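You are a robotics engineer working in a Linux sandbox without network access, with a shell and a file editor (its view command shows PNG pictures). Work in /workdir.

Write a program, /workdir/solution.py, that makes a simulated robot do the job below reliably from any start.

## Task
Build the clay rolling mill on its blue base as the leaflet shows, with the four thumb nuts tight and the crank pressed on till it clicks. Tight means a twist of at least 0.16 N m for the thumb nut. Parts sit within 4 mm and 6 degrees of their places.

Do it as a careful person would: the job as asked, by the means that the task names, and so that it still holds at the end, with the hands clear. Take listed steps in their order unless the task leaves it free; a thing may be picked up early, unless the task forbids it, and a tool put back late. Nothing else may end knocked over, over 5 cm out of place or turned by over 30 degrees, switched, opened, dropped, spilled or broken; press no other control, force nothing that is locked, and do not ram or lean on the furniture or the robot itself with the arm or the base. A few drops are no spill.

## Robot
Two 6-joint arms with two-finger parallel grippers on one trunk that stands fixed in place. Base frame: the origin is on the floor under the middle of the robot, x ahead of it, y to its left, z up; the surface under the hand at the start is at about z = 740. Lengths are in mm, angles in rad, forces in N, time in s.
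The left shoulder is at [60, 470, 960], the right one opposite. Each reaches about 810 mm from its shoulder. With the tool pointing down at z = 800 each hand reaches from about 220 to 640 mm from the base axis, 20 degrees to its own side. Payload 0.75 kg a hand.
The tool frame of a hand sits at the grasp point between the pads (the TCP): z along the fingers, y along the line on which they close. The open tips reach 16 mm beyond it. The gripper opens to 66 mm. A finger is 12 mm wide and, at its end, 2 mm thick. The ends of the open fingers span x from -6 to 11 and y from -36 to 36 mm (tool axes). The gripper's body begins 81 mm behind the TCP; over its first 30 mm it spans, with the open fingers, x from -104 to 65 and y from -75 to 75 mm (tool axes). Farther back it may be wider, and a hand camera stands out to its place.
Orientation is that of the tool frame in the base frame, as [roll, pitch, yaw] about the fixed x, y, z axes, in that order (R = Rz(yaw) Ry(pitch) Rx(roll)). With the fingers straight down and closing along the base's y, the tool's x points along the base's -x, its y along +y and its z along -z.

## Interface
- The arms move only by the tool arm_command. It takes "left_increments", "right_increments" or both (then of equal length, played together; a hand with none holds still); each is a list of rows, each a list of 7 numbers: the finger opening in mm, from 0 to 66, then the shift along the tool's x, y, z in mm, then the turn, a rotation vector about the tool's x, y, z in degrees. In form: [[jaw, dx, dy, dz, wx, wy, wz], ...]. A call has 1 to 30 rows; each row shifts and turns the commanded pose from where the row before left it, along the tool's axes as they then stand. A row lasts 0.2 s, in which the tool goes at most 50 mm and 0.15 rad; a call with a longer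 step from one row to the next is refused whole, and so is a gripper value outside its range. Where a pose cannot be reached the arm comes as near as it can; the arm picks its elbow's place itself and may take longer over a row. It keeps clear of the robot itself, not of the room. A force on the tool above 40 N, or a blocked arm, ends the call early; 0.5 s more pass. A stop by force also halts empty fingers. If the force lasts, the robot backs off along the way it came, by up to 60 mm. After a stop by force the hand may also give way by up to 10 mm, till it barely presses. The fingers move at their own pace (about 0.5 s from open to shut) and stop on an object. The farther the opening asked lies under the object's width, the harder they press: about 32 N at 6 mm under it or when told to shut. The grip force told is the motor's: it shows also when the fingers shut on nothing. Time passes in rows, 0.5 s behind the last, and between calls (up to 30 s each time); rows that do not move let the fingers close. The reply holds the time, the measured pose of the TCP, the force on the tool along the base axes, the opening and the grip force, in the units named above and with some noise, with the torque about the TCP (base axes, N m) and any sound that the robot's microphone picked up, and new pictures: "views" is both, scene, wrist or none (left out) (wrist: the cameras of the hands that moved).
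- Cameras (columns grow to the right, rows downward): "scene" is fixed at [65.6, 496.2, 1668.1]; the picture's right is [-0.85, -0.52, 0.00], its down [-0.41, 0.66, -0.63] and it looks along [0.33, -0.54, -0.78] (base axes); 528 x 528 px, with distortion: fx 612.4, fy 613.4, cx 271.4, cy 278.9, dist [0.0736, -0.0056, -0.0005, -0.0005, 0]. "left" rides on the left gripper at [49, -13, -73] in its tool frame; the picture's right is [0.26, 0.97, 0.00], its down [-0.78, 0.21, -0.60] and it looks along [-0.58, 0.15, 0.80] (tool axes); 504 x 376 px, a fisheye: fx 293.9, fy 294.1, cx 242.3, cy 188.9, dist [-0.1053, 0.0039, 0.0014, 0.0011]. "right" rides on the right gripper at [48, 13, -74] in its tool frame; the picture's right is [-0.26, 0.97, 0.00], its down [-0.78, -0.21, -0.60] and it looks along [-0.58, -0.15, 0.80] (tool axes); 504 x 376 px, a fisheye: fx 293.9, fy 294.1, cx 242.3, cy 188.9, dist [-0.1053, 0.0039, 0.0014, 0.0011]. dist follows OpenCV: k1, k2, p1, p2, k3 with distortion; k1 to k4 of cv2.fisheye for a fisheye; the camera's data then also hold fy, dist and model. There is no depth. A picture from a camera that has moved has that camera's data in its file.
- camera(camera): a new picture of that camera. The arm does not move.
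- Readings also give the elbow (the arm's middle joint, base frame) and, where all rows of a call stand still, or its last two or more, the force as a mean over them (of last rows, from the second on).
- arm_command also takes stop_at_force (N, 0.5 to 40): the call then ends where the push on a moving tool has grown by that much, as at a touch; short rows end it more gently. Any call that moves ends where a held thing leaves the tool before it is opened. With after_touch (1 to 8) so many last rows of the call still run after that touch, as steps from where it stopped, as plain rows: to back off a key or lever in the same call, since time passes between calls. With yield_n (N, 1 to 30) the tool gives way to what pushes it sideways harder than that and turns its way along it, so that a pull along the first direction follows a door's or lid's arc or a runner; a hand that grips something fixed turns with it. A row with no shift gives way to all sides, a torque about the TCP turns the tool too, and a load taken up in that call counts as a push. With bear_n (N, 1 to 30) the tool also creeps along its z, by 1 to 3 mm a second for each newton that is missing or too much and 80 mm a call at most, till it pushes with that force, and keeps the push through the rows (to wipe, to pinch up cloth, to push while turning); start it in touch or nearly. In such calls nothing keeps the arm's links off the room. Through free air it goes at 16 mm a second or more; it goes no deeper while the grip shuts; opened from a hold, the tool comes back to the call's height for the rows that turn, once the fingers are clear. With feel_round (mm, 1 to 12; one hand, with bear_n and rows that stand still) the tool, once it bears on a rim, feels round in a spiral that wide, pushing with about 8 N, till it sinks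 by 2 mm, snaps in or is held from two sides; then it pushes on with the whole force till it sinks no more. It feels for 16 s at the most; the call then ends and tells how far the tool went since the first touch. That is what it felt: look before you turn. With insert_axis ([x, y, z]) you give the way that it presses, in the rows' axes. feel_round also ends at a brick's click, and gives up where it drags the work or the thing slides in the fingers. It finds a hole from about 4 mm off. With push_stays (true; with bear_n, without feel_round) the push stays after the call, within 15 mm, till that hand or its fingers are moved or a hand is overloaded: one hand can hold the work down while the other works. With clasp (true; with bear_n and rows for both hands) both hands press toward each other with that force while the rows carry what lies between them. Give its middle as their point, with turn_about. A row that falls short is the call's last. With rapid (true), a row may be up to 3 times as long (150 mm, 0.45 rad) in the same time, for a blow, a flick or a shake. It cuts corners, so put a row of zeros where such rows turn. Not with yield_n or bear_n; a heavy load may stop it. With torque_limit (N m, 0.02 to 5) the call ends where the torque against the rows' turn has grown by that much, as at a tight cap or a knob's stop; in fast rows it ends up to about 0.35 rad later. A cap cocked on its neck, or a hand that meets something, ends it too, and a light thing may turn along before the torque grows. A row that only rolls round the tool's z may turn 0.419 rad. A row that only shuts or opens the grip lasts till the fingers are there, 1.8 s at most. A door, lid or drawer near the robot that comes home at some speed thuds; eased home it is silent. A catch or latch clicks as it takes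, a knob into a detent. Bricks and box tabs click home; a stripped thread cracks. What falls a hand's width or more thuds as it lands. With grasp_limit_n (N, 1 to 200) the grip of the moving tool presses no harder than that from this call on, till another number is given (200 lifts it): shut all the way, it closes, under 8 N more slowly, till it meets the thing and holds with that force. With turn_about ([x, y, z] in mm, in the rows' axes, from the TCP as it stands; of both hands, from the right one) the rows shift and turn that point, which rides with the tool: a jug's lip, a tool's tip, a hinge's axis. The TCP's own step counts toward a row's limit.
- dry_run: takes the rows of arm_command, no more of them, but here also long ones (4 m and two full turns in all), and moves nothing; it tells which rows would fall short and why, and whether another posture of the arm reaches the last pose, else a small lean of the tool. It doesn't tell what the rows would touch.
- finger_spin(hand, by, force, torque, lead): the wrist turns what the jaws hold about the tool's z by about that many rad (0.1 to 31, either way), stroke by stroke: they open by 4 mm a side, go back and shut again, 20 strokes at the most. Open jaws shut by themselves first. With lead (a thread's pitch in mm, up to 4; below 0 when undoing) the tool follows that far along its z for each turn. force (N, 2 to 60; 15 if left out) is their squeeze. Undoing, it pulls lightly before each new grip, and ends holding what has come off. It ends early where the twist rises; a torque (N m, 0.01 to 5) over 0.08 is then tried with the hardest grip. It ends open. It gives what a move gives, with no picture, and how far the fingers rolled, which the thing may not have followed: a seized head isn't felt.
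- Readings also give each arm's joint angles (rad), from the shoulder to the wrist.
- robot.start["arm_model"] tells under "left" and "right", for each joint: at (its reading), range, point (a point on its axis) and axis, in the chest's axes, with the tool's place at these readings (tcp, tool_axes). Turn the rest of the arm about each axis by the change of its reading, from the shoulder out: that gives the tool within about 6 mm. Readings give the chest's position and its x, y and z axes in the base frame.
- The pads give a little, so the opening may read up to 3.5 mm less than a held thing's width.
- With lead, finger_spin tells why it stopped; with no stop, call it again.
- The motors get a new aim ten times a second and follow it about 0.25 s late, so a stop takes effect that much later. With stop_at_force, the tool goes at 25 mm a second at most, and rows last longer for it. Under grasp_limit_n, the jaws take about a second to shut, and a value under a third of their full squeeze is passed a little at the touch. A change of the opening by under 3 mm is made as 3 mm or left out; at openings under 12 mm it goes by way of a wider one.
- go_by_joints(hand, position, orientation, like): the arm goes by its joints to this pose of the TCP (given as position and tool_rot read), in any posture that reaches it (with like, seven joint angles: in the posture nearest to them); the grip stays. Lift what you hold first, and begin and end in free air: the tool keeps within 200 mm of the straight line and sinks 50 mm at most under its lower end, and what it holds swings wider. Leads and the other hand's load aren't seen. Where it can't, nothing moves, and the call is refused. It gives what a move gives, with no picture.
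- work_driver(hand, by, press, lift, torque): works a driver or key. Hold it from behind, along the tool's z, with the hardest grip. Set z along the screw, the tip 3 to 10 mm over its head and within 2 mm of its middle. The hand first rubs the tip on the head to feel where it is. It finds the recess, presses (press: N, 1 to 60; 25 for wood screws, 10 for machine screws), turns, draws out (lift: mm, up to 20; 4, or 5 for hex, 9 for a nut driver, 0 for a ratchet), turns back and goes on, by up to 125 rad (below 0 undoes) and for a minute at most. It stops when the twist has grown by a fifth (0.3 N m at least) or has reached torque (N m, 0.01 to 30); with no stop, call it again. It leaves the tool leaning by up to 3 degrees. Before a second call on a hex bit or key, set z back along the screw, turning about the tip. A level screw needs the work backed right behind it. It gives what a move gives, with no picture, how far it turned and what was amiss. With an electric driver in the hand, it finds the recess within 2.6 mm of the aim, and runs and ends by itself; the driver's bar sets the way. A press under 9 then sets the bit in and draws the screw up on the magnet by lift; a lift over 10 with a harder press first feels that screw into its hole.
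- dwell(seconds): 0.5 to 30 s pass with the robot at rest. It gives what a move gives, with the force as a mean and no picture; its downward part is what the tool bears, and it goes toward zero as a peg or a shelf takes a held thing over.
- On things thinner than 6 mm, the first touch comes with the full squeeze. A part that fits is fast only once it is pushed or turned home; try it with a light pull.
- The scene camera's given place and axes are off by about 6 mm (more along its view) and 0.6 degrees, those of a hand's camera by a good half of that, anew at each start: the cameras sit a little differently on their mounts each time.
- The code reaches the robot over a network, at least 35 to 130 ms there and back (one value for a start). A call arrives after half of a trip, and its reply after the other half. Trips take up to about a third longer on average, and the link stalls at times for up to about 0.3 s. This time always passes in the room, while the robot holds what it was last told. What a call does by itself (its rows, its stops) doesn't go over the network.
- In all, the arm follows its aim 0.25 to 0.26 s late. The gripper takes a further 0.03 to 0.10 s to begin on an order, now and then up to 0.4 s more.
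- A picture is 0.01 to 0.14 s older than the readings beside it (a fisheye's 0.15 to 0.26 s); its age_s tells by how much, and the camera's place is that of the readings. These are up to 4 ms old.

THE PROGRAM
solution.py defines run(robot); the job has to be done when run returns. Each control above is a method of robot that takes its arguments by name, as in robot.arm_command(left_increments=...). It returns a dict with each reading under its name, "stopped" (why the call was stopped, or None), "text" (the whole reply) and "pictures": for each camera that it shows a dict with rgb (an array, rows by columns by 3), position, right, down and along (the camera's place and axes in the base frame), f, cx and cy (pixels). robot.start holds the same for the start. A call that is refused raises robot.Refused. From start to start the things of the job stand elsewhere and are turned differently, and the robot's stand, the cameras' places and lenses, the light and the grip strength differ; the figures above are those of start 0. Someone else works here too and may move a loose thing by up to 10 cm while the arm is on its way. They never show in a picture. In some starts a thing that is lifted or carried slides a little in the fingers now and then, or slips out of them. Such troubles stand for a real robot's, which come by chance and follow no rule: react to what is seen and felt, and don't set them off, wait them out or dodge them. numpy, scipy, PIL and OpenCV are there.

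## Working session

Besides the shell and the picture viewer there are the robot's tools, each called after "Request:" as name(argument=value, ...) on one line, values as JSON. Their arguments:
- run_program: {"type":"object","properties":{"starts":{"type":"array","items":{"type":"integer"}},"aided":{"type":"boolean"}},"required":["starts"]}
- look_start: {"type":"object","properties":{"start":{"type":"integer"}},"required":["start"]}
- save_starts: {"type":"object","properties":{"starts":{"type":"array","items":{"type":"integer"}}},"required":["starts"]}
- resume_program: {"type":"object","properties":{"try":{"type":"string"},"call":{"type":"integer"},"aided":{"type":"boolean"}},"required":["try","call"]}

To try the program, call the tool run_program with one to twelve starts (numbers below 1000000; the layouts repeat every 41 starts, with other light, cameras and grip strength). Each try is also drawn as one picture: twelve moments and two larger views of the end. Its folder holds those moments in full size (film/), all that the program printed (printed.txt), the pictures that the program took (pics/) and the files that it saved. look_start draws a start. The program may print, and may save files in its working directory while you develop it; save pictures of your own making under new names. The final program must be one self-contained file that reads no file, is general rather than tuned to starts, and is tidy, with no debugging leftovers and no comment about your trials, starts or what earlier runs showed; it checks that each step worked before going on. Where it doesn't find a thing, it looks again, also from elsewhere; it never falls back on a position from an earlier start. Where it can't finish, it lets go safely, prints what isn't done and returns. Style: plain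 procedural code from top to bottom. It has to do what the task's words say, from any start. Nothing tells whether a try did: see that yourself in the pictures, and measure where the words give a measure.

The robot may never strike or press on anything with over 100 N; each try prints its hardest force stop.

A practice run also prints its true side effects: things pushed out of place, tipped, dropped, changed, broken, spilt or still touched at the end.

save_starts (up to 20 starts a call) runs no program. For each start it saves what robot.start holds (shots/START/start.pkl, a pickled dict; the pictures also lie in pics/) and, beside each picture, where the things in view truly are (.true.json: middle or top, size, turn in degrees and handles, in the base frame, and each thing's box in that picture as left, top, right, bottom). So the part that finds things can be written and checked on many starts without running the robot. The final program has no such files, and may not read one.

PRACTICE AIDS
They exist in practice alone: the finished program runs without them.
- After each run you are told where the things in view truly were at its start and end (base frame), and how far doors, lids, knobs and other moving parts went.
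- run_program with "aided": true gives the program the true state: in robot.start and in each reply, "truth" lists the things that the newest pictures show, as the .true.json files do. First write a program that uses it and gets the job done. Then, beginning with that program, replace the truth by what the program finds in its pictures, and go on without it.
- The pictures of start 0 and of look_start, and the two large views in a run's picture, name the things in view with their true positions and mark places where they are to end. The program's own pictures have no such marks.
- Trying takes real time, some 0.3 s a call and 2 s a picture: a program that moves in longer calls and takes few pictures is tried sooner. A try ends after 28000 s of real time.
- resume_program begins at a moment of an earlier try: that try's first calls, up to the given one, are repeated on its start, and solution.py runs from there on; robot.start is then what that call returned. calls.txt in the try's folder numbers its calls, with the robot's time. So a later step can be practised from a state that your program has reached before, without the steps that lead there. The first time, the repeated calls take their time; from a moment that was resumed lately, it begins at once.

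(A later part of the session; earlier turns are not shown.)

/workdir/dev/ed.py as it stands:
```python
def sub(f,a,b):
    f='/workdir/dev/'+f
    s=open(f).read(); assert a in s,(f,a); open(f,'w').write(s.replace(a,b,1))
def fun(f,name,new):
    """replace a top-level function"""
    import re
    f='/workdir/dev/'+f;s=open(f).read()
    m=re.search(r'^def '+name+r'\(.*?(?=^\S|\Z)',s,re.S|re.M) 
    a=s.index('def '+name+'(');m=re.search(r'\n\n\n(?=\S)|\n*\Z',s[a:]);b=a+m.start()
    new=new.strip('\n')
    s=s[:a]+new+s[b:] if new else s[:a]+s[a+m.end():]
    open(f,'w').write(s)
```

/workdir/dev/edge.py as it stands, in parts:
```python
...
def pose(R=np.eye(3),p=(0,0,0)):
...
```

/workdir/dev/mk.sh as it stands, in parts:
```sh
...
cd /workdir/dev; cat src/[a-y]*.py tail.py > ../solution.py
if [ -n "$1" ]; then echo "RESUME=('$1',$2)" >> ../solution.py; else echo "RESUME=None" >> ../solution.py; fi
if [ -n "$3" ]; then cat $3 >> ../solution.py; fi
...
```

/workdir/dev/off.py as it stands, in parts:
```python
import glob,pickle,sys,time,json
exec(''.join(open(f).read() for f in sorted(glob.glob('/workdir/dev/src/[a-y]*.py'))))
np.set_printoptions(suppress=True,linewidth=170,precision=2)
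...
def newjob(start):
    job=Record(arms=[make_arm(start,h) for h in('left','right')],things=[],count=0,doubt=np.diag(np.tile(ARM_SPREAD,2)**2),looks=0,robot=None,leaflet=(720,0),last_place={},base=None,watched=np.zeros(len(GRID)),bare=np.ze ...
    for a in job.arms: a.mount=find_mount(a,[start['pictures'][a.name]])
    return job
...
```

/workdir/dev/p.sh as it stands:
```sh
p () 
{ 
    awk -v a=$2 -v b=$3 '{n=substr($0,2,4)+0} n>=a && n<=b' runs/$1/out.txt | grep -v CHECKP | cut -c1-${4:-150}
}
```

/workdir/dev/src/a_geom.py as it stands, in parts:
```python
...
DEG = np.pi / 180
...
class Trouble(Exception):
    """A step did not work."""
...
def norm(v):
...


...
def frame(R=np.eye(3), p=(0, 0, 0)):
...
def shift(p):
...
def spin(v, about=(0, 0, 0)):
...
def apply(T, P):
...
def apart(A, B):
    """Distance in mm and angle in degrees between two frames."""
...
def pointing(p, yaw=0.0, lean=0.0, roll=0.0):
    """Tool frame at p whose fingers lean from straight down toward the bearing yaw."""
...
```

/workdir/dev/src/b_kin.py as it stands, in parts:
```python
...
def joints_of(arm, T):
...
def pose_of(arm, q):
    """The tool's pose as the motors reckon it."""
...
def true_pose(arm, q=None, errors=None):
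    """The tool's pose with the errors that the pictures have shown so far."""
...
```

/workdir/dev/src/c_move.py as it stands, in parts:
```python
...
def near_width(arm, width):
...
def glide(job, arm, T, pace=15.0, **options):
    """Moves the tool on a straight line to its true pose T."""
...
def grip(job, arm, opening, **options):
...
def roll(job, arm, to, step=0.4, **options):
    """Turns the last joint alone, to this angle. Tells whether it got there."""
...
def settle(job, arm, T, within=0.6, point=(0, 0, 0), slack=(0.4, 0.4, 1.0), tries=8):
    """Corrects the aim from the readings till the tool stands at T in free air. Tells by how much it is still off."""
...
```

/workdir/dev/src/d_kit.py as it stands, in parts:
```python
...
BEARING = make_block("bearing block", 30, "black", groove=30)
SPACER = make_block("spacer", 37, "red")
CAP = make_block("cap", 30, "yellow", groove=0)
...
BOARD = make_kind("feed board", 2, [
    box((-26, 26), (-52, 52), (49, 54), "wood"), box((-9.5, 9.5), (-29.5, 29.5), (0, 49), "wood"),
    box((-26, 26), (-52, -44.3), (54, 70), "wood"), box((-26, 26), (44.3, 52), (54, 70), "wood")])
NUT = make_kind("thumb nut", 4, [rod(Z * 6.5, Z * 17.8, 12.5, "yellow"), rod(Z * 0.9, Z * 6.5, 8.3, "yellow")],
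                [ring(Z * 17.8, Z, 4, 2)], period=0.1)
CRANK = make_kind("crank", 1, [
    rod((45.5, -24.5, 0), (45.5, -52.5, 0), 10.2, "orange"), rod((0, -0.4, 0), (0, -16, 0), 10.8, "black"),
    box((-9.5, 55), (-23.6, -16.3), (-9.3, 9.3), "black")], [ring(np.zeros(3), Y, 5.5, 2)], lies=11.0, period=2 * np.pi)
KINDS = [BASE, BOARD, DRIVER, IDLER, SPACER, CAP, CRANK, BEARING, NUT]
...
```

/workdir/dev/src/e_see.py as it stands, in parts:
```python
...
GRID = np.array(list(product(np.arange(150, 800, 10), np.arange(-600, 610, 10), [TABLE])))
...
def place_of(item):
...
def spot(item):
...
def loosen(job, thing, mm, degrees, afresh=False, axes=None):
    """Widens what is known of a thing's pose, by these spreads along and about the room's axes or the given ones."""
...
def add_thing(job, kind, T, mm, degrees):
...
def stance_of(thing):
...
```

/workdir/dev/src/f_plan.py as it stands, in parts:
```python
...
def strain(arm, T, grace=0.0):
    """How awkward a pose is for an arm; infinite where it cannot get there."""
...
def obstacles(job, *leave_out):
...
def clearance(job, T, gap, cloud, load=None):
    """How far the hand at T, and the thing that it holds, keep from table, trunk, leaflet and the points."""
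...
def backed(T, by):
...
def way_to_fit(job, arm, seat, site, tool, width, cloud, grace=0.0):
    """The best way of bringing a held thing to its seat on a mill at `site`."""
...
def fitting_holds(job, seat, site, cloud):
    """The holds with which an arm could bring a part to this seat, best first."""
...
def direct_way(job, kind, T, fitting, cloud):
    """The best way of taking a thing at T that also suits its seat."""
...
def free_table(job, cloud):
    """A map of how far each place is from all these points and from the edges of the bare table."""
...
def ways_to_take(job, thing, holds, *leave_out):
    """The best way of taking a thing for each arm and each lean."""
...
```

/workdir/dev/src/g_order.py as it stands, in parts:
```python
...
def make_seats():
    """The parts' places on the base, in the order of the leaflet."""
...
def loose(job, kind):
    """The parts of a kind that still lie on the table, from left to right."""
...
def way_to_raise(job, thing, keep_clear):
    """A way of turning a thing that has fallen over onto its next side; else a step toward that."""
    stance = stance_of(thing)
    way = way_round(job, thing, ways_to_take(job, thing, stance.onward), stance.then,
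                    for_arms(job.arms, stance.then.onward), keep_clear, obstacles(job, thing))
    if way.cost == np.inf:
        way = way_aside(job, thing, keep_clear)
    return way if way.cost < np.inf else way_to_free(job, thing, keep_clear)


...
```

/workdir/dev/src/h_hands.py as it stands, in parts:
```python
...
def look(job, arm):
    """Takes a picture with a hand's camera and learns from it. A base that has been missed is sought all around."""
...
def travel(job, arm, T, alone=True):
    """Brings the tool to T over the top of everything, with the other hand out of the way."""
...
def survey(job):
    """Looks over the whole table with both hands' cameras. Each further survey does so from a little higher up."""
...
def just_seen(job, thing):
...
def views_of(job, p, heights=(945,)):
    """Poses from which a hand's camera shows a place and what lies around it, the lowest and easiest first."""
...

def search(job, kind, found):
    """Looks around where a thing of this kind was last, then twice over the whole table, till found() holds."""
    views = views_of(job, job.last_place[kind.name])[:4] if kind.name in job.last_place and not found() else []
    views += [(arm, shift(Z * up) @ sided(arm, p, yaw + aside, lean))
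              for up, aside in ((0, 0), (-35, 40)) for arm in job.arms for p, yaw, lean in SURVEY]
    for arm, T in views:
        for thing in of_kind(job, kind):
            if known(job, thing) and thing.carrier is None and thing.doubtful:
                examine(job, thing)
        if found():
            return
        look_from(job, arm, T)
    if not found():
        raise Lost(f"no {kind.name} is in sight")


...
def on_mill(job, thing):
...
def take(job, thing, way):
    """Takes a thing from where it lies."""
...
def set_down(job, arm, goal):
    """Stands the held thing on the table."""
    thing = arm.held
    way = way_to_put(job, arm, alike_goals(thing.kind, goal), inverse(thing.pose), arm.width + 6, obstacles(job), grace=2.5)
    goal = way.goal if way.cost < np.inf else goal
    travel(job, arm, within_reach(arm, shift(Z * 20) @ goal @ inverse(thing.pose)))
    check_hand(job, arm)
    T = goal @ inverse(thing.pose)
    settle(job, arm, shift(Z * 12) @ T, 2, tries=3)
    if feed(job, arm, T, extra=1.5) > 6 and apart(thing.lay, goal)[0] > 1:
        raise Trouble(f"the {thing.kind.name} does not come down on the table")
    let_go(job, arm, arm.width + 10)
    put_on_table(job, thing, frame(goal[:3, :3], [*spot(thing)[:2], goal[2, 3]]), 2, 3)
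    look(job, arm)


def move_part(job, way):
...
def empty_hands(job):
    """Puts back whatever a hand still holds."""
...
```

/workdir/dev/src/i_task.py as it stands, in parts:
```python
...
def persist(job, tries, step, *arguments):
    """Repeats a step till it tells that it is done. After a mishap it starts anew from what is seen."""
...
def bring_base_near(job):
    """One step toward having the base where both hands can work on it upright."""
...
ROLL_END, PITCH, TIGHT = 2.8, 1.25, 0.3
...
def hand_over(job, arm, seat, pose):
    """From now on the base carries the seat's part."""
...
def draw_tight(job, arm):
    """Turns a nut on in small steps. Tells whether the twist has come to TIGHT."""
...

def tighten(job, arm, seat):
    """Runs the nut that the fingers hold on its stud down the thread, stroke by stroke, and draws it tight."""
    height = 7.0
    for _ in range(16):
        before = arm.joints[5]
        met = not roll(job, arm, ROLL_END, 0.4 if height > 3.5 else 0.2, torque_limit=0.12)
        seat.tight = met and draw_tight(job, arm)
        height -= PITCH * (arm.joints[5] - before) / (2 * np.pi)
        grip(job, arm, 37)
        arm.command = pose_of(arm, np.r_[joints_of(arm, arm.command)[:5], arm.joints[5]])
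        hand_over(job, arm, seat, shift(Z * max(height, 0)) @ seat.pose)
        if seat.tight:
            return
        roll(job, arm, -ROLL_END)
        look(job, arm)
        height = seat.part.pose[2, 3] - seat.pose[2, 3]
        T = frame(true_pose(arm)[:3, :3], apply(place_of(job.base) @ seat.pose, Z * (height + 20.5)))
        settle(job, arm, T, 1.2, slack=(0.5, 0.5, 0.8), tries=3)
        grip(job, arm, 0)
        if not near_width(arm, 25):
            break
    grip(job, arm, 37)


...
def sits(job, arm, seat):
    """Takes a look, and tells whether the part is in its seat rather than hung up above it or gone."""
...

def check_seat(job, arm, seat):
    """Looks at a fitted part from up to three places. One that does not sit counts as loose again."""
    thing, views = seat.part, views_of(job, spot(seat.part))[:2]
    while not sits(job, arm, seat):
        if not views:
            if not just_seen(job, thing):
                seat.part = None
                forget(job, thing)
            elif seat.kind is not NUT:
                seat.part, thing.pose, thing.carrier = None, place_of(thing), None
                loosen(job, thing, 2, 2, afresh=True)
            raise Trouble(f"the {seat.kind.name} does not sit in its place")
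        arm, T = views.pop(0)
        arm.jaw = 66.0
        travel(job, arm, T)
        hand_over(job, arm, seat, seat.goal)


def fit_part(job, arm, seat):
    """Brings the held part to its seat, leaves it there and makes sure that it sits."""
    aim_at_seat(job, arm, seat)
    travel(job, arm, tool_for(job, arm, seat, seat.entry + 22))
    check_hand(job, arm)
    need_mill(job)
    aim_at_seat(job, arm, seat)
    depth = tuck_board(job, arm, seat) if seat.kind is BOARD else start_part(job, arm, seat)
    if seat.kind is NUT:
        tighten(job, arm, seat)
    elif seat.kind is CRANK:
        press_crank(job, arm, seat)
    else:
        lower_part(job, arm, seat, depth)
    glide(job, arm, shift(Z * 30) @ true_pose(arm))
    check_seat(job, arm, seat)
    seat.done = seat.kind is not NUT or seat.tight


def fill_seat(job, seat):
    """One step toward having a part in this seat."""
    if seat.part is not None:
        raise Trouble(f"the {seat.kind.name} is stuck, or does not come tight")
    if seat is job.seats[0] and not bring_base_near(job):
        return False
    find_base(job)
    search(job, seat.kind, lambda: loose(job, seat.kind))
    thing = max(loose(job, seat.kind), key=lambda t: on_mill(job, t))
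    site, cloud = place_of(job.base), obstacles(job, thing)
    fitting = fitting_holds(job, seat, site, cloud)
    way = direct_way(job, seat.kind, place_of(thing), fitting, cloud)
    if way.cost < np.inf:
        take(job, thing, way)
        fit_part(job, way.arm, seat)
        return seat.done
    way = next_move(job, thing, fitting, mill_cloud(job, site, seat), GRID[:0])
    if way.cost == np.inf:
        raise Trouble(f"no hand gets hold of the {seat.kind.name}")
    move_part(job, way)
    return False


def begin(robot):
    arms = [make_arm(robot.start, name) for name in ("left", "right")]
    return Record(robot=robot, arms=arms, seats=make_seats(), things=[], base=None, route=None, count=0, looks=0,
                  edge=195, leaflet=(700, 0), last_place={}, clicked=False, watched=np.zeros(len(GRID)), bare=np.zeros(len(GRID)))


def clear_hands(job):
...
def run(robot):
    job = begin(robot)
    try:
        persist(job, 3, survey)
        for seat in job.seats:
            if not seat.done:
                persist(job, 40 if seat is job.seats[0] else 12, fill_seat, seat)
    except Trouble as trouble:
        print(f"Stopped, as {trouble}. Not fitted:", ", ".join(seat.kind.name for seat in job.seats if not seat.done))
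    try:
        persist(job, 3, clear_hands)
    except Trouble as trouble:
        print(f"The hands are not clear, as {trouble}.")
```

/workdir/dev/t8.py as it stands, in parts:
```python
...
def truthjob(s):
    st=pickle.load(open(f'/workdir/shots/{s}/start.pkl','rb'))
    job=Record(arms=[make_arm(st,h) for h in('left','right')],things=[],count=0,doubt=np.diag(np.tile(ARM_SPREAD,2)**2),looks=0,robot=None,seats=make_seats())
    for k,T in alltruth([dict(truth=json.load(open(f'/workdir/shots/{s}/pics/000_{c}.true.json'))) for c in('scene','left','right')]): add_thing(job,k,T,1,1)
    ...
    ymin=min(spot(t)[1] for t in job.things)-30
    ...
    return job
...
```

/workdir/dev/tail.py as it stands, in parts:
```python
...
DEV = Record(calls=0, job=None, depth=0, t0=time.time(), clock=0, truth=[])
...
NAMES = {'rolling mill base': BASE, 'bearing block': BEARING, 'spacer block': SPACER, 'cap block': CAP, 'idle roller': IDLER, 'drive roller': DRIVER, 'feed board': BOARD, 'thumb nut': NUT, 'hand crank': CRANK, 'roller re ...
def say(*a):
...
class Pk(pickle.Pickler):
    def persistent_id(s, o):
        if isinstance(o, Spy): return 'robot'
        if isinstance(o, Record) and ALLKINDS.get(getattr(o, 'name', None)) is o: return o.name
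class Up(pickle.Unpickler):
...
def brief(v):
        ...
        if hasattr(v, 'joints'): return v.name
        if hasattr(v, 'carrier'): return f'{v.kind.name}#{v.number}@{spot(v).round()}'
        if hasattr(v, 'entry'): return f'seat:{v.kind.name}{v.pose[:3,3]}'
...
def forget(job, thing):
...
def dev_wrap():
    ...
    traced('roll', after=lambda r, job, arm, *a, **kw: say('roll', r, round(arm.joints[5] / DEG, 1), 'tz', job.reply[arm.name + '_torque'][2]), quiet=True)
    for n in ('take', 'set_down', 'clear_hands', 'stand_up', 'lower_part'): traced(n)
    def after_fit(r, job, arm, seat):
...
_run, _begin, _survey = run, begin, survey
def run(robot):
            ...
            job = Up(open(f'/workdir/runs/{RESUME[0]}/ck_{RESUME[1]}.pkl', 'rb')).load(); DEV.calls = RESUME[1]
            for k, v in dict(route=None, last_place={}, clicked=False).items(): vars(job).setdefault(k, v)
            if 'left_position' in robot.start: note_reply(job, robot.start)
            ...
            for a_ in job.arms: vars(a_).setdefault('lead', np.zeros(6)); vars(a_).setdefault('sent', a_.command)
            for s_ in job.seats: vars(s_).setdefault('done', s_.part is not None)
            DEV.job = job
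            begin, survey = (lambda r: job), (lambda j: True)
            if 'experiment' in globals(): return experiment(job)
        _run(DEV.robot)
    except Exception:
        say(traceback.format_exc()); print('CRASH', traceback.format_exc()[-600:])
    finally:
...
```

```bash
cd /workdir && cat > /tmp/e2.py <<'E'
import sys; sys.path.insert(0,'/workdir/dev')
from ed import *
A,C,D,E_,F,G,H,I=('src/'+n+'.py' for n in('a_geom','c_move','d_kit','e_see','f_plan','g_order','h_hands','i_task'))
sub(C,'''            thing = arm.held
            forget(job, thing)
            arm.held = None
''','''            thing, job.fall = arm.held, spot(arm.held)
            forget(job, thing)
            arm.held = None
''')
fun(I,'tighten','''
def nut_height(seat):
    return seat.part.pose[2, 3] - seat.pose[2, 3]


def grip_nut(job, arm, seat):
    """Shuts the fingers, turned as they are, on the nut on its stud. Tells whether they hold it."""
    T = frame(true_pose(arm)[:3, :3], apply(place_of(job.base) @ seat.pose, Z * (nut_height(seat) + 20.5)))
    if apart(T, true_pose(arm))[0] > 6:
        glide(job, arm, T, 6)
    settle(job, arm, T, 1.2, slack=(0.5, 0.5, 0.8), tries=3)
    grip(job, arm, 0)
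    return near_width(arm, 25)


def tighten(job, arm, seat, height):
    """Runs the nut that the fingers hold on its stud down the thread, stroke by stroke, and draws it tight."""
    for _ in range(16):
        before = arm.joints[5]
        met = not roll(job, arm, ROLL_END, 0.4 if height > 3.5 else 0.2, torque_limit=0.12)
        seat.tight = met and draw_tight(job, arm)
        height -= PITCH * (arm.joints[5] - before) / (2 * np.pi)
        grip(job, arm, 37)
        arm.command = pose_of(arm, np.r_[joints_of(arm, arm.command)[:5], arm.joints[5]])
        hand_over(job, arm, seat, shift(Z * max(height, 0)) @ seat.pose)
        if seat.tight:
            return
        roll(job, arm, -ROLL_END)
        look(job, arm)
        height = nut_height(seat)
        if not grip_nut(job, arm, seat):
            break
    grip(job, arm, 37)
''')
sub(I,'        tighten(job, arm, seat)\n','        tighten(job, arm, seat, 7.0)\n')
fun(I,'check_seat','''
def check_seat(job, arm, seat):
    """Draws the hand back and looks at a fitted part from up to three places. One that does not sit is loose again."""
    glide(job, arm, shift(Z * 30) @ true_pose(arm))
    thing, views = seat.part, views_of(job, spot(seat.part))[:2]
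    while not sits(job, arm, seat):
        if not views:
            if not just_seen(job, thing):
                seat.part = None
                forget(job, thing)
            elif seat.kind is not NUT:
                seat.part, thing.pose, thing.carrier = None, place_of(thing), None
                loosen(job, thing, 2, 2, afresh=True)
            raise Trouble(f"the {seat.kind.name} does not sit in its place")
        arm, T = views.pop(0)
        arm.jaw = 66.0
        travel(job, arm, T)
        hand_over(job, arm, seat, seat.goal)
    seat.done = seat.kind is not NUT or seat.tight
''')
sub(I,'''    glide(job, arm, shift(Z * 30) @ true_pose(arm))
    check_seat(job, arm, seat)
    seat.done = seat.kind is not NUT or seat.tight
''','''    check_seat(job, arm, seat)


def return_to_seat(job, seat):
    """Goes back to a nut that is not tight, or sees whether a part that fell over its seat has dropped into it."""
    site, cloud = place_of(job.base), obstacles(job, seat.part)
    _, arm, hold = fitting_holds(job, seat, site, cloud)[0]
    T = way_to_fit(job, arm, seat, site, hold.tool, hold.width, cloud).goal @ hold.tool
    arm.jaw, seat.goal = 42.0 if seat.kind is NUT else 66.0, seat.pose
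    seat.part = seat.part or add_thing(job, seat.kind, seat.pose, 1, 1)
    hand_over(job, arm, seat, seat.pose)
    travel(job, arm, backed(T, 50))
    if seat.kind is NUT:
        sits(job, arm, seat)
        roll(job, arm, -ROLL_END)
        if just_seen(job, seat.part) and grip_nut(job, arm, seat):
            tighten(job, arm, seat, nut_height(seat))
        grip(job, arm, 37)
    check_seat(job, arm, seat)
''')
sub(I,'''    if seat.part is not None:
        raise Trouble(f"the {seat.kind.name} is stuck, or does not come tight")
    if seat is job.seats[0] and not bring_base_near(job):
        return False
''','''    fall, job.fall = job.fall, None
    fell_there = fall is not None and norm((fall - (place_of(job.base) @ seat.pose)[:3, 3])[:2]) < 15
    if seat.part is not None or fell_there and seat.kind is not CRANK:
        return_to_seat(job, seat)
        return seat.done
    if seat is job.seats[0] and not bring_base_near(job):
        return False
''')
sub(I,'''    way = direct_way(job, seat.kind, place_of(thing), fitting, cloud)
''','''    way = direct_way(job, seat.kind, place_of(thing), [] if stance_of(thing).then else fitting, cloud)
''')
sub(I,'''    if way.cost == np.inf:
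        raise Trouble(f"no hand gets''','''    if way.cost == np.inf:
        thing.doubtful = not on_mill(job, thing)
        raise Trouble(f"no hand gets''')
sub(I,'''                  edge=195, leaflet=(700, 0), last_place={}, clicked=False, watched=np.zeros(len(GRID)), bare=np.zeros(len(GRID)))''',
'''                  edge=195, leaflet=(700, 0), last_place={}, fall=None, clicked=False,
                  watched=np.zeros(len(GRID)), bare=np.zeros(len(GRID)))''')
sub(I,'40 if seat is job.seats[0] else 12','40 if seat is job.seats[0] else 14')
T='tail.py'
sub(T,"dict(route=None, last_place={}, clicked=False)","dict(route=None, last_place={}, clicked=False, fall=None)")
sub(T,"            for s_ in job.seats: vars(s_)","""            for t_ in job.things:
                for k, v in dict(strayed=False, doubtful=False, shown=0.0, votes=vars(t_).get('long_end', 0.0)).items(): vars(t_).setdefault(k, v)
            for s_ in job.seats: vars(s_)""")
sub(T,"('take', 'set_down', 'clear_hands', 'stand_up', 'lower_part')","('take', 'set_down', 'clear_hands', 'examine', 'lower_part', 'return_to_seat')")
sub(T,"""return f'{v.kind.name}#{v.number}@{spot(v).round()}'""","""return f'{v.kind.name}#{v.number}@{spot(v).round()}' + (f'up{place_of(v)[2,:3].round(1)}v{v.votes:.1f}' if v.strayed or place_of(v)[2,2] < .9 else '')""")
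sub(T,"""            if 'experiment' in globals(): return experiment(job)
        _run(DEV.robot)""","""            if 'experiment' in globals(): return experiment(job)
        elif 'experiment' in globals():
            job = begin(DEV.robot); DEV.job = job; survey(job); return experiment(job)
        _run(DEV.robot)""")
sub(T,"""    def persistent_id(s, o):
""","""    def persistent_id(s, o):
        if isinstance(o, Record) and hasattr(o, 'then'): return next(f'{k.name}:{i}' for k in KINDS for i, t in enumerate(k.stances) if t is o)
""")
s=open('/workdir/dev/mk.sh').read()
open('/workdir/dev/mk.sh','w').write(s.replace('if [ -n "$1" ]; then','if [ -n "$1" ] && [ "$1" != "-" ]; then'))
sub('off.py',"leaflet=(720,0),","leaflet=(700,0),edge=195,seats=make_seats(),fall=None,")
sub('t8.py',"robot=None,seats=make_seats())","robot=None,seats=make_seats(),base=None)")
E
python3 /tmp/e2.py; python3 - <<'E'
import re
s=open('/workdir/dev/tail.py').read()
s=s.replace("""        if isinstance(o, Record) and hasattr(o, 'then'): return next(f'{k.name}:{i}' for k in KINDS for i, t in enumerate(k.stances) if t is o)\n""","")
open('/workdir/dev/tail.py','w').write(s)
E
cat > dev/x9.py <<'E'
def experiment(job):
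    rng=np.random.default_rng(int(abs(spot(job.base)[0])*100))
    def truth(kind,p):
        ts=[t for t in DEV.truth if NAMES.get(t['name']) is kind]
        return min(((round(norm(np.array(t['centre'])[:2]-p[:2])),t['centre'],t['yaw'],t['tilt']) for t in ts),default=None)
    persist(job,40,bring_base_near)
    for kind in (NUT,BOARD,CAP,BEARING,NUT,SPACER,BOARD,NUT,CAP,BEARING):
        try:
            empty_hands(job)
            cands=[t for t in loose(job,kind) if not stance_of(t).then]
            if not cands: continue
            thing=cands[rng.integers(len(cands))]
            takes=ways_to_take(job,thing,kind.holds)
            if not takes: continue
            way=takes[0];arm=way.arm
            free=free_table(job,obstacles(job,thing));ok=(GRID[:,0]>job.edge+70)&(GRID[:,0]<500)&(GRID[:,1]*arm.side>0)&(np.abs(GRID[:,1])<420)
            p=GRID[np.argmax(np.minimum(free,70)*ok+rng.random(len(GRID)))]
            take(job,thing,way)
            for _ in range(50):
                a=rng.uniform(0,2*np.pi);T=pointing(p+Z*(rng.uniform(25,50)+(70 if kind is BOARD else 35)),rng.uniform(-90,90))
                T=spin(np.array([np.cos(a),np.sin(a),0])*rng.uniform(25,55)*DEG,T[:3,3])@T
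                if strain(arm,T)<5 and clearance(job,T,50,obstacles(job),thing)>12: break
            travel(job,arm,T);say('DROP',kind.name,spot(thing),place_of(thing)[2,:3])
            forget(job,thing);arm.held=None;grip(job,arm,66);glide(job,arm,shift(Z*30)@T)
            n=kind.count-DEV.__dict__.get('lost'+kind.name,0)
            def step(job):
                try: search(job,kind,lambda:len(loose(job,kind))>=n)
                except Lost: DEV.__dict__['lost'+kind.name]=kind.count-n+1; raise
                for t in loose(job,kind):
                    if t.strayed or stance_of(t).then: say('STATE',brief(t),truth(kind,spot(t)))
                down=[t for t in loose(job,kind) if stance_of(t).then]
                if not down: return True
                way=way_to_raise(job,down[0],GRID[:0])
                if way.cost==np.inf: down[0].doubtful=True;raise Trouble('NO WAY')
                move_part(job,way);say('MOVED',brief(way.thing),truth(kind,spot(way.thing)))
            persist(job,6,step)
        except Trouble as t: say('GAVE UP',t)
    clear_hands(job)
E
sed -i 's/^def search(job, kind, found):/def search(job, kind, found):/' dev/src/h_hands.py; dev/mk.sh - 0 x9.py && echo ok
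```

```text
ok
```

Request:
run_program(starts=[13,5], aided=true)

```text
start 13: the program ran to its end; ended at 1826 s after 871 calls; force stops 12, the hardest at 59 N; side effects: none; picture: runs/038_start13/film.png
truly, at the start (base frame, mm): bearing block middle [350.0, 108.0, 755.0], turned -4.0 degrees; bearing block middle [674.0, -251.0, 755.0], turned 123.0 degrees; spacer block middle [368.0, 217.0, 758.0], turned -147.0 degrees; spacer block middle [462.0, -114.0, 758.0], turned -85.0 degrees; cap block middle [322.0, 344.0, 755.0], turned -74.0 degrees; cap block middle [592.0, 43.0, 755.0], turned -138.0 degrees; idle roller middle [458.0, 284.0, 762.0], turned -174.0 degrees; drive roller middle [529.0, 280.0, 762.0], turned -175.0 degrees; feed board middle [331.0, -119.0, 775.0], turned 146.0 degrees; feed board middle [461.0, -214.0, 775.0], turned -92.0 degrees; thumb nut middle [545.0, -109.0, 749.0], turned -92.0 degrees; thumb nut middle [317.0, 29.0, 749.0], turned -91.0 degrees; thumb nut middle [607.0, 236.0, 749.0], turned -47.0 degrees; thumb nut middle [321.0, -253.0, 749.0], turned 86.0 degrees; hand crank middle [426.0, -345.0, 751.0], turned -7.0 degrees; roller rest middle [493.0, 287.0, 746.0], turned -85.0 degrees
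truly, at the end (base frame, mm): bearing block middle [497.0, 413.0, 755.0], turned 90.0 degrees; bearing block middle [481.0, 14.0, 755.0], turned -63.0 degrees; spacer block middle [354.0, 243.0, 779.0], turned 59.0 degrees; spacer block middle [462.0, -114.0, 758.0], turned -85.0 degrees; cap block middle [377.0, 399.0, 755.0], turned -31.0 degrees; cap block middle [347.0, 177.0, 755.0], turned 90.0 degrees; idle roller middle [458.0, 284.0, 762.0], turned -174.0 degrees; drive roller middle [529.0, 280.0, 762.0], turned -175.0 degrees; feed board middle [346.0, -212.0, 770.0], turned -86.0 degrees; feed board middle [461.0, -214.0, 775.0], turned -92.0 degrees; thumb nut middle [543.0, -109.0, 749.0], turned -99.0 degrees; thumb nut middle [433.0, 104.0, 752.0], turned -120.0 degrees; thumb nut middle [607.0, 236.0, 749.0], turned -47.0 degrees; thumb nut middle [328.0, -217.0, 753.0], turned 89.0 degrees; hand crank middle [426.0, -345.0, 751.0], turned -7.0 degrees; square window wall middle [345.0, -552.0, 778.0], turned 0.0 degrees

start 5: the program ran to its end; ended at 1751 s after 847 calls; force stops 1, the hardest at 40 N; side effects: none; picture: runs/038_start5/film.png
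truly, at the start (base frame, mm): bearing block middle [438.0, 186.0, 755.0], turned -103.0 degrees; bearing block middle [438.0, -204.0, 755.0], turned -105.0 degrees; spacer block middle [437.0, 268.0, 758.0], turned 87.0 degrees; spacer block middle [598.0, -394.0, 758.0], turned -71.0 degrees; cap block middle [418.0, 366.0, 755.0], turned 157.0 degrees; cap block middle [336.0, -249.0, 755.0], turned -8.0 degrees; idle roller middle [532.0, 205.0, 762.0], turned -179.0 degrees; drive roller middle [602.0, 196.0, 762.0], turned -180.0 degrees; feed board middle [580.0, -169.0, 775.0], turned 27.0 degrees; feed board middle [570.0, -294.0, 775.0], turned -89.0 degrees; thumb nut middle [412.0, -46.0, 749.0], turned 79.0 degrees; thumb nut middle [369.0, 24.0, 749.0], turned 42.0 degrees; thumb nut middle [344.0, 85.0, 749.0], turned -152.0 degrees; thumb nut middle [351.0, -135.0, 749.0], turned 52.0 degrees; hand crank middle [449.0, -303.0, 751.0], turned -18.0 degrees; rolling mill base middle [520.0, 0.0, 803.0], turned -90.0 degrees
truly, at the end (base frame, mm): bearing block middle [419.0, 178.0, 755.0], turned -90.0 degrees; bearing block middle [435.0, -203.0, 755.0], turned -91.0 degrees; spacer block middle [524.0, 452.0, 758.0], turned 89.0 degrees; spacer block middle [599.0, -395.0, 758.0], turned -69.0 degrees; cap block middle [396.0, 409.0, 755.0], turned 45.0 degrees; cap block middle [336.0, -249.0, 755.0], turned -8.0 degrees; idle roller middle [532.0, 205.0, 762.0], turned -179.0 degrees; drive roller middle [602.0, 196.0, 762.0], turned -180.0 degrees; feed board middle [472.0, -400.0, 775.0], turned -1.0 degrees; feed board middle [570.0, -302.0, 775.0], turned -179.0 degrees; thumb nut middle [455.0, -143.0, 749.0], turned 66.0 degrees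; thumb nut middle [357.0, 235.0, 749.0], turned 40.0 degrees; thumb nut middle [538.0, 334.0, 749.0], turned 138.0 degrees; thumb nut middle [375.0, -358.0, 749.0], turned -54.0 degrees; hand crank middle [449.0, -303.0, 751.0], turned -18.0 degrees; painted chiminea middle [500.0, 530.0, 753.0], turned -90.0 degrees
```

```bash
cd /workdir && for s in 5 13; do echo == $s; grep -h "DROP\|STATE\|MOVED\|TROUBLE\|GAVE\|Traceback\|Error\|END" runs/038_start$s/out.txt | sed 's/  */ /g' | cut -c1-150 | head -70; done
```

```text
== 5
[ 146] DROP thumb nut [ 399.7 -391.2 793.8] [0.7 0.2 0.7]
[ 156] STATE thumb nut#274@[ 385. -389. 754.]up[-1. 0. -0.]v0.0 (15, [373.0, -381.0, 753.0], -165.0, 90)
[ 173] MOVED thumb nut#274@[ 380. -402. 754.]up[-1. 0. 0.]v0.0 (2, [380.0, -404.0, 753.0], 90.0, 90)
[ 173] STATE thumb nut#274@[ 380. -402. 754.]up[-1. 0. 0.]v0.0 (2, [380.0, -404.0, 753.0], 90.0, 90)
[ 193] MOVED thumb nut#274@[ 399. -396. 740.]up[-0. -0. 1.]v0.0 (10, [389.0, -397.0, 749.0], -103.0, 0)
[ 193] STATE thumb nut#274@[ 399. -396. 740.]up[-0. -0. 1.]v0.0 (10, [389.0, -397.0, 749.0], -103.0, 0)
[ 206] DROP feed board [ 498.7 -435.5 813.1] [0.5 0.6 0.7]
[ 216] STATE feed board#284@[ 532. -410. 749.]up[-0.9 -0. 0.3]v0.0 (29, [531.0, -381.0, 760.0], 164.0, 71)
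[ 233] MOVED feed board#284@[ 579. -298. 740.]up[ 0. -0. 1.]v0.0 (10, [570.0, -302.0, 775.0], -179.0, 0)
[ 233] STATE feed board#284@[ 579. -298. 740.]up[ 0. -0. 1.]v0.0 (10, [570.0, -302.0, 775.0], -179.0, 0)
[ 246] DROP cap [403.5 412.7 807. ] [0. 0.7 0.7]
[ 256] STATE cap#301@[417. 398. 751.]up[-0. -1. -0.]v2.6 (20, [406.0, 381.0, 750.0], -135.0, 90)
[ 273] MOVED cap#301@[401. 419. 779.]up[-1. 0. -0.]v4.8 (17, [417.0, 416.0, 779.0], -93.0, 90)
[ 273] STATE cap#301@[401. 419. 779.]up[-1. 0. -0.]v4.8 (17, [417.0, 416.0, 779.0], -93.0, 90)
[ 292] MOVED cap#301@[400. 421. 740.]up[0. 0. 1.]v4.8 (6, [400.0, 415.0, 755.0], 150.0, 0)
[ 292] STATE cap#301@[400. 421. 740.]up[0. 0. 1.]v4.8 (6, [400.0, 415.0, 755.0], 150.0, 0)
[ 302] DROP bearing block [ 373.5 -133.8 795.7] [-0.3 -0.3 0.9]
[ 312] STATE bearing block#318@[ 384. -122. 751.]up[-0. -1. -0.]v2.6 (22, [362.0, -127.0, 750.0], 8.0, 90)
[ 330] MOVED bearing block#318@[ 381. -159. 780.]up[-1. 0. -0.]v4.7 (12, [387.0, -169.0, 779.0], -121.0, 90)
[ 330] STATE bearing block#318@[ 381. -159. 780.]up[-1. 0. -0.]v4.7 (12, [387.0, -169.0, 779.0], -121.0, 90)
[ 345] MOVED bearing block#318@[ 443. -200. 740.]up[ 0. -0. 1.]v4.7 (9, [435.0, -203.0, 755.0], -91.0, 0)
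[ 345] STATE bearing block#318@[ 443. -200. 740.]up[ 0. -0. 1.]v4.7 (9, [435.0, -203.0, 755.0], -91.0, 0)
[ 358] DROP thumb nut [ 367.7 -367.7 788.2] [-0.7 0.3 0.7]
[ 368] STATE thumb nut#338@[ 387. -364. 754.]up[-1. -0. -0.]v0.0 (10, [383.0, -373.0, 753.0], -151.0, 90)
[ 389] MOVED thumb nut#338@[ 380. -357. 740.]up[ 0. -0. 1.]v0.0 (10, [370.0, -358.0, 749.0], -39.0, 0)
[ 389] STATE thumb nut#338@[ 380. -357. 740.]up[ 0. -0. 1.]v0.0 (10, [370.0, -358.0, 749.0], -39.0, 0)
[ 400] DROP spacer [415.6 320.1 789.9] [0.5 0.2 0.8]
[ 539] GAVE UP no spacer is in sight
[ 551] DROP feed board [ 396.6 -358.2 830.6] [0.3 0.9 0.4]
[ 561] STATE feed board#284@[ 580. -298. 740.]up[-0. -0. 1.]v0.0 (11, [570.0, -302.0, 775.0], -179.0, 0)
[ 561] STATE feed board#623@[ 427. -363. 767.]up[0. 0.9 0.4]v0.0 (32, [425.0, -395.0, 781.0], -77.0, 64)
[ 580] MOVED feed board#623@[ 482. -398. 740.]up[ 0. -0. 1.]v0.0 (11, [472.0, -400.0, 775.0], -1.0, 0)
[ 580] STATE feed board#284@[ 580. -297. 740.]up[-0. -0. 1.]v0.0 (11, [570.0, -302.0, 775.0], -179.0, 0)
[ 580] STATE feed board#623@[ 482. -398. 740.]up[ 0. -0. 1.]v0.0 (11, [472.0, -400.0, 775.0], -1.0, 0)
[ 592] DROP thumb nut [ 369.2 -132.2 796.6] [-0.2 0.5 0.9]
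[ 617] STATE thumb nut#652@[488. 330. 752.]up[-1. 0. 0.]v0.0 (11, [477.0, 331.0, 749.0], -111.0, 0)
[ 617] STATE thumb nut#640@[ 361. -177. 758.]up[ 0. -0. -1.]v0.0 (7, [354.0, -179.0, 749.0], 45.0, 180)
[ 622] TROUBLE the thumb nut is not where it was
[ 652] STATE thumb nut#696@[501. 335. 753.]up[-1. -0. -0.]v0.0 (14, [490.0, 326.0, 753.0], -80.0, 90)
[ 652] STATE thumb nut#640@[ 361. -177. 758.]up[ 0. -0. -1.]v0.0 (7, [354.0, -179.0, 749.0], 45.0, 180)
[ 672] MOVED spacer#670@[523. 459. 740.]up[-0. 0. 1.]v0.0 (137, [490.0, 326.0, 753.0], -80.0, 90)
[ 672] STATE thumb nut#696@[500. 334. 753.]up[-1. -0. -0.]v0.0 (13, [490.0, 326.0, 753.0], -80.0, 90)
[ 672] STATE thumb nut#640@[ 361. -177. 758.]up[ 0. -0. -1.]v0.0 (7, [354.0, -179.0, 749.0], 45.0, 180)
[ 688] MOVED thumb nut#696@[539. 341. 740.]up[0. 0. 1.]v0.0 (7, [538.0, 334.0, 749.0], 138.0, 0)
[ 688] STATE thumb nut#696@[539. 341. 740.]up[0. 0. 1.]v0.0 (7, [538.0, 334.0, 749.0], 138.0, 0)
[ 688] STATE thumb nut#640@[ 361. -177. 758.]up[ 0. -0. -1.]v0.0 (7, [354.0, -179.0, 749.0], 45.0, 180)
[ 706] MOVED thumb nut#640@[ 378. -380. 753.]up[-1. 0.3 0. ]v0.0 (14, [368.0, -390.0, 753.0], 179.0, 90)
[ 706] STATE thumb nut#696@[539. 341. 740.]up[0. 0. 1.]v0.0 (7, [538.0, 334.0, 749.0], 138.0, 0)
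[ 706] STATE thumb nut#640@[ 378. -380. 753.]up[-1. 0.3 0. ]v0.0 (14, [368.0, -390.0, 753.0], 179.0, 90)
[ 720] TROUBLE the right arm is held up
[ 730] STATE thumb nut#696@[539. 341. 740.]up[0. 0. 1.]v0.0 (7, [538.0, 334.0, 749.0], 138.0, 0)
[ 730] STATE thumb nut#640@[ 392. -383. 754.]up[-0.9 0.5 0. ]v0.0 (13, [383.0, -393.0, 753.0], 177.0, 90)
[ 756] MOVED thumb nut#640@[ 384. -357. 740.]up[ 0. -0. 1.]v0.0 (9, [375.0, -358.0, 749.0], -54.0, 0)
[ 756] GAVE UP the right arm is held up
[ 766] DROP cap [390.5 431.5 810.1] [-0.2 -0.8 0.6]
[ 776] STATE cap#716@[395. 415. 740.]up[0. 0. 1.]v1.8 (6, [396.0, 409.0, 755.0], 45.0, 0)
[ 789] DROP bearing block [413.6 181.1 792.1] [0.7 0.5 0.6]
[ 799] STATE bearing block#726@[400. 171. 751.]up[ 0. -1. -0.]v1.4 (20, [392.0, 153.0, 750.0], 67.0, 90)
[ 799] STATE bearing block#318@[ 442. -200. 740.]up[-0. -0. 1.]v4.7 (8, [435.0, -203.0, 755.0], -91.0, 0)
[ 824] MOVED bearing block#726@[405. 180. 780.]up[1. 0. 0.]v4.1 (11, [415.0, 184.0, 779.0], -60.0, 90)
[ 824] STATE bearing block#726@[405. 180. 780.]up[1. 0. 0.]v4.1 (11, [415.0, 184.0, 779.0], -60.0, 90)
[ 824] STATE bearing block#318@[ 442. -200. 740.]up[-0. -0. 1.]v4.7 (8, [435.0, -203.0, 755.0], -91.0, 0)
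[ 846] MOVED bearing block#726@[422. 182. 740.]up[-0. -0. 1.]v4.0 (5, [419.0, 178.0, 755.0], -90.0, 0)
[ 846] STATE bearing block#726@[422. 182. 740.]up[-0. -0. 1.]v4.0 (5, [419.0, 178.0, 755.0], -90.0, 0)
[ 846] STATE bearing block#318@[ 442. -200. 740.]up[-0. -0. 1.]v4.7 (8, [435.0, -203.0, 755.0], -91.0, 0)
[ 847] END clock 1750 real 1082
== 13
[ 130] TROUBLE the thumb nut slipped out of the fingers
[ 130] GAVE UP the thumb nut slipped out of the fingers
[ 139] DROP feed board [ 320.1 -368.4 803.3] [-0.6 0.1 0.8]
[ 149] STATE feed board#200@[ 284. -324. 749.]up[-0.9 -0. 0.3]v0.0 (31, [289.0, -293.0, 760.0], 167.0, 71)
[ 167] TROUBLE the feed board does not come down on the table
[ 175] STATE feed board#200@[ 285. -323. 749.]up[-0.9 -0. 0.3]v0.0 (31, [291.0, -292.0, 760.0], 167.0, 71)
[ 202] MOVED feed board#200@[ 561. -337. 740.]up[ 0. -0. 1.]v0.0 (5, [557.0, -338.0, 775.0], -179.0, 0)
[ 202] STATE feed board#200@[ 561. -337. 740.]up[ 0. -0. 1.]v0.0 (5, [557.0, -338.0, 775.0], -179.0, 0)
[ 217] DROP cap [348.5 373.1 780.7] [-0.3 0.3 0.9]
[ 227] STATE cap#220@[338. 358. 751.]up[ 0. -1. -0.]v2.3 (12, [329.0, 366.0, 750.0], 70.0, 90)
[ 250] MOVED cap#220@[380. 376. 779.]up[ 1. -0. 0.]v5.3 (16, [390.0, 364.0, 779.0], 59.0, 90)
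[ 250] STATE cap#220@[380. 376. 779.]up[ 1. -0. 0.]v5.3 (16, [390.0, 364.0, 779.0], 59.0, 90)
[ 270] MOVED cap#220@[377. 365. 740.]up[-0. -0. 1.]v5.3 (5, [374.0, 362.0, 755.0], -1.0, 0)
[ 270] STATE cap#220@[377. 365. 740.]up[-0. -0. 1.]v5.3 (5, [374.0, 362.0, 755.0], -1.0, 0)
[ 286] DROP bearing block [492.9 10.2 786.7] [0.1 0.4 0.9]
[ 297] STATE bearing block#234@[488. 21. 740.]up[-0. -0. 1.]v0.7 (5, [484.0, 18.0, 755.0], -171.0, 0)
[ 308] GAVE UP the thumb nut slipped out of the fingers
[ 323] DROP spacer [325. 259.1 795.8] [ 0.3 -0.4 0.9]
[ 333] STATE spacer#242@[361. 250. 749.]up[0. 1. 0.]v0.0 (16, [375.0, 241.0, 750.0], -8.0, 90)
[ 346] TROUBLE the left arm is held up
[ 355] STATE spacer#242@[362. 249. 751.]up[0. 1. 0.]v0.0 (17, [376.0, 240.0, 750.0], -40.0, 90)
[ 374] TROUBLE the left arm is held up
[ 382] STATE spacer#242@[362. 245. 753.]up[0. 1. 0.]v0.0 (17, [377.0, 237.0, 750.0], 75.0, 90)
[ 402] TROUBLE the left arm is held up
[ 410] STATE spacer#242@[362. 243. 754.]up[0. 1. 0.]v0.0 (17, [377.0, 235.0, 750.0], 76.0, 90)
[ 429] TROUBLE the left arm is held up
[ 436] STATE spacer#242@[362. 241. 753.]up[ 0. 1. -0.]v0.0 (17, [376.0, 232.0, 750.0], 75.0, 90)
[ 448] TROUBLE the spacer slipped out of the fingers
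[ 456] STATE spacer#302@[309. 281. 750.]up[-0. 1. 0.]v0.0 (18, [325.0, 274.0, 750.0], -116.0, 90)
[ 481] MOVED spacer#302@[341. 259. 779.]up[-1. 0. 0.]v0.0 (21, [354.0, 243.0, 779.0], 59.0, 90)
[ 481] GAVE UP the spacer slipped out of the fingers
[ 498] DROP feed board [ 359.3 -216.1 786.2] [-0.2 -0.6 0.8]
[ 596] GAVE UP no feed board is in sight
[ 611] DROP thumb nut [489.9 132.8 804.1] [-0.5 -0.2 0.8]
[ 712] GAVE UP no thumb nut is in sight
[ 727] DROP cap [374.9 157.7 800. ] [ 0.5 -0.6 0.6]
[ 743] STATE cap#671@[345. 375. 750.]up[-0. 1. 0.]v2.6 (16, [357.0, 366.0, 750.0], 164.0, 90)
[ 743] STATE cap#720@[371. 146. 771.]up[-0. 0. -1.]v0.0 (5, [367.0, 144.0, 763.0], -10.0, 12)
[ 767] MOVED cap#671@[382. 403. 779.]up[ 1. -0. 0.]v5.6 (14, [396.0, 398.0, 779.0], 90.0, 90)
[ 767] STATE cap#671@[382. 403. 779.]up[ 1. -0. 0.]v5.6 (14, [396.0, 398.0, 779.0], 90.0, 90)
[ 767] STATE cap#720@[371. 146. 771.]up[-0. 0. -1.]v0.0 (5, [367.0, 144.0, 763.0], -10.0, 12)
[ 790] MOVED cap#671@[380. 403. 740.]up[-0. -0. 1.]v5.6 (5, [377.0, 399.0, 755.0], -31.0, 0)
[ 790] STATE cap#671@[380. 403. 740.]up[-0. -0. 1.]v5.6 (5, [377.0, 399.0, 755.0], -31.0, 0)
[ 790] STATE cap#720@[371. 146. 771.]up[-0. 0. -1.]v0.0 (5, [367.0, 144.0, 763.0], -10.0, 12)
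[ 816] MOVED cap#720@[300. 299. 779.]up[ 1. -0. 0.]v0.3 (10, [306.0, 307.0, 779.0], -32.0, 90)
[ 816] STATE cap#671@[380. 405. 740.]up[ 0. -0. 1.]v5.6 (6, [377.0, 399.0, 755.0], -31.0, 0)
[ 816] STATE cap#720@[300. 299. 779.]up[ 1. -0. 0.]v0.3 (10, [306.0, 307.0, 779.0], -32.0, 90)
[ 842] MOVED cap#720@[347. 180. 740.]up[-0. 0. 1.]v0.3 (3, [347.0, 177.0, 755.0], 90.0, 180)
[ 842] STATE cap#671@[380. 405. 740.]up[ 0. -0. 1.]v5.6 (7, [377.0, 399.0, 755.0], -31.0, 0)
[ 842] STATE cap#720@[347. 180. 740.]up[-0. 0. 1.]v0.3 (3, [347.0, 177.0, 755.0], 90.0, 180)
[ 860] DROP bearing block [491.4 19.2 796.5] [-0.1 0.1 1. ]
[ 870] STATE bearing block#746@[484. 17. 740.]up[-0. 0. 1.]v0.2 (4, [481.0, 14.0, 755.0], -63.0, 0)
[ 871] END clock 1826 real 1038
```

```bash
cd /workdir && . dev/p.sh; p 038_start13 333 356 200; p 038_start13 149 168 200 | tail -12;  p 038_start5 706 722 200
```

```text
[ 333]   look l gap65.4 thu102:0.8/0.9/s1.6
[ 333] STATE spacer#242@[361. 250. 749.]up[0. 1. 0.]v0.0 (16, [375.0, 241.0, 750.0], -8.0, 90)
[ 333] move_part move(spacer#242@[361. 250. 749.]up[0. 1. 0.]v0.0 c2.6 to [340. 260. 779.])
[ 333]   take spacer#242@[361. 250. 749.]up[0. 1. 0.]v0.0 way(left c0.5 lean-20 at[20.4  9.3 18.5] jaw51.0)
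[ 335]     look l gap51.6 dri113:0.9/0.9/s0.4 idl115:0.9/0.9/s1.3 spa242:1.0/0.7/s4.3 cap220:1.0/1.0/s4.4
[ 337]     look l gap51.6 idl115:0.9/0.9/s1.0 spa242:1.0/0.7/s2.1 cap220:0.8/0.8/s1.4 thu102:1.0/1.0/s1.4
[ 339]     settle [-0.8  0.4 -1.4] [ 0.5  0.4 -0. ] F [10.4 -4.  -6.1]
[ 340]     settle [0.1 0.2 0.7] [0.1 0.4 0.1] F [-8.1  5.5  5.8]
[ 341]     grip l 0 gap 36.6 force 30.8
[ 343]     look l gap36.6 idl115:0.9/0.9/s1.2 cap220:1.0/1.0/s3.7 thu102:1.0/1.0/s1.7 spa242:1.0/0.8/s2.4 HELD  [15.6 18.6 15.1]
[ 343]   set_down left [340. 260. 779.]
[ 344]     !! arm_command stopped: stopped in row 19 (left hand): the force on the tool passed its limit at 40 N (the reading | stops so far: 1, the hardest at 40 N
[ 345]     !! arm_command stopped: stopped in row 4 (left hand): the force on the tool passed its limit at 56 N (the readings | stops so far: 2, the hardest at 56 N
[ 346]     !! arm_command stopped: stopped in row 4 (left hand): the force on the tool passed its limit at 46 N (the readings | stops so far: 3, the hardest at 56 N
[ 346]     TROUBLE the left arm is held up
[ 346] set_down left [360.8 250.5 750.1]
[ 348]   look l gap36.3 idl115:0.9/0.9/s1.3 thu102:0.9/1.0/s0.7 HELD UNSEEN [15.6 18.6 15.1]
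[ 348]   refit spacer [ 5.   0.3 -0.1  0.   0.3 -0.6] 0.88
[ 350]   settle [ 0.8 -0.2 -2. ] [ 0.7 -0.1 -0.1] F [-2.8  1.7  4.9]
[ 352]   feed [382.3 259.1 760.6] miss [-1.2  0.9 -0.4] [ 0.5  0.6 -0.7] F [-5.3  3.8  6.2]
[ 353]   grip l 47.0 gap 47.4 force 0.0
[ 355]     FORGET cap#220@[377. 367. 740.]up[0. 0. 1.]v6.3
[ 355]   look l gap47.4 dri113:0.9/1.0/s0.5 idl115:0.9/0.9/s1.4 spa242:1.0/0.9/s1.4 thu102:0.9/1.0/s0.4 cap270:0.9/0.9/s2.1
[ 355] STATE spacer#242@[362. 249. 751.]up[0. 1. 0.]v0.0 (17, [376.0, 240.0, 750.0], -40.0, 90)
[ 355] move_part move(spacer#242@[362. 249. 751.]up[0. 1. 0.]v0.0 c2.5 to [340. 260. 779.])
[ 355]   take spacer#242@[362. 249. 751.]up[0. 1. 0.]v0.0 way(left c0.3 lean-20 at[20.4  9.3 18.5] jaw51.0)
[ 151]     look r gap21.3 bas90:0.9/1.0/s1.9 fee200:0.9/0.9/s2.6 thu206:1.0/0.9/s0.6
[ 153]     look r gap21.3 bas90:1.0/1.0/s2.2 fee200:0.9/0.9/s2.4 thu206:0.9/1.0/s0.9
[ 153]     settle [ 0.4 -0.9  0.4] [0.  0.1 0.6] F [1.1 2.  5.8]
[ 156]     settle [0.5 0.6 0.7] [-0.  -0.1 -0.1] F [1.8 1.7 5.8]
[ 157]     grip r 0 gap 7.2 force 30.9
[ 159]     look r gap7.2 bas90:0.9/1.0/s1.0 thu206:0.8/0.9/s0.6 fee200:0.9/0.8/s1.7 HELD  [ 59.3 -48.2  44.4]
[ 159]   set_down right [ 340. -240.  740.]
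[ 161]     look r gap7.2 bas90:1.0/0.8/s1.8 fee200:1.0/0.8/s2.4 HELD  [ 59.4 -48.1  43.9]
[ 164]     settle [-1.7  0.  -4.8] [-1.1 -0.3  0.5] F [-2.5 -1.3 13.8]
[ 167]     feed [ 335.3 -292.7  810.5] miss [ -2.9   0.5 -14. ] [-1.6 -0.5  0.1] F [  1.8 -11.9  36.4]
[ 167]     TROUBLE the feed board does not come down on the table
[ 167] set_down right [ 284.  -323.4  749.2]
[ 706]     look r gap34.9 fee623:1.0/1.0/s1.3 thu640:0.9/0.9/s2.0
[ 706] MOVED thumb nut#640@[ 378. -380.  753.]up[-1.   0.3  0. ]v0.0 (14, [368.0, -390.0, 753.0], 179.0, 90)
[ 706] STATE thumb nut#696@[539. 341. 740.]up[0. 0. 1.]v0.0 (7, [538.0, 334.0, 749.0], 138.0, 0)
[ 706] STATE thumb nut#640@[ 378. -380.  753.]up[-1.   0.3  0. ]v0.0 (14, [368.0, -390.0, 753.0], 179.0, 90)
[ 706] move_part move(thumb nut#640@[ 378. -380.  753.]up[-1.   0.3  0. ]v0.0 c2.0 to [ 380. -360.  740.])
[ 706]   take thumb nut#640@[ 378. -380.  753.]up[-1.   0.3  0. ]v0.0 way(right c0.1 lean-40 at[-4.6 -0.  20.5] jaw39)
[ 708]     look r gap38.9 fee623:1.0/1.0/s1.5 thu640:1.0/1.0/s1.1
[ 710]     look r gap38.9 fee623:1.0/0.9/s1.8 thu640:0.8/0.9/s2.4
[ 711]     settle [-0.3 -0.5  1.2] [-0.  -0.2  0.2] F [ 1.2  0.  -9.8]
[ 712]     settle [ 0.3 -0.4 -1. ] [ 0.1 -0.2  0.3] F [ 3.9 -1.2  5.8]
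[ 713]     grip r 0 gap 24.3 force 32.7
[ 715]     look r gap24.3 fee623:1.0/1.0/s1.8 thu640:0.9/0.6/s3.5 HELD  [11.8  0.2 19.4]
[ 715]     refit thumb nut [-2.1  0.8 -0.1  1.6  5.3  0.1] 0.93
[ 715]   set_down right [ 380. -360.  740.]
[ 720]     TROUBLE the right arm is held up
[ 720] set_down right [ 377.6 -380.6  753.1]
```

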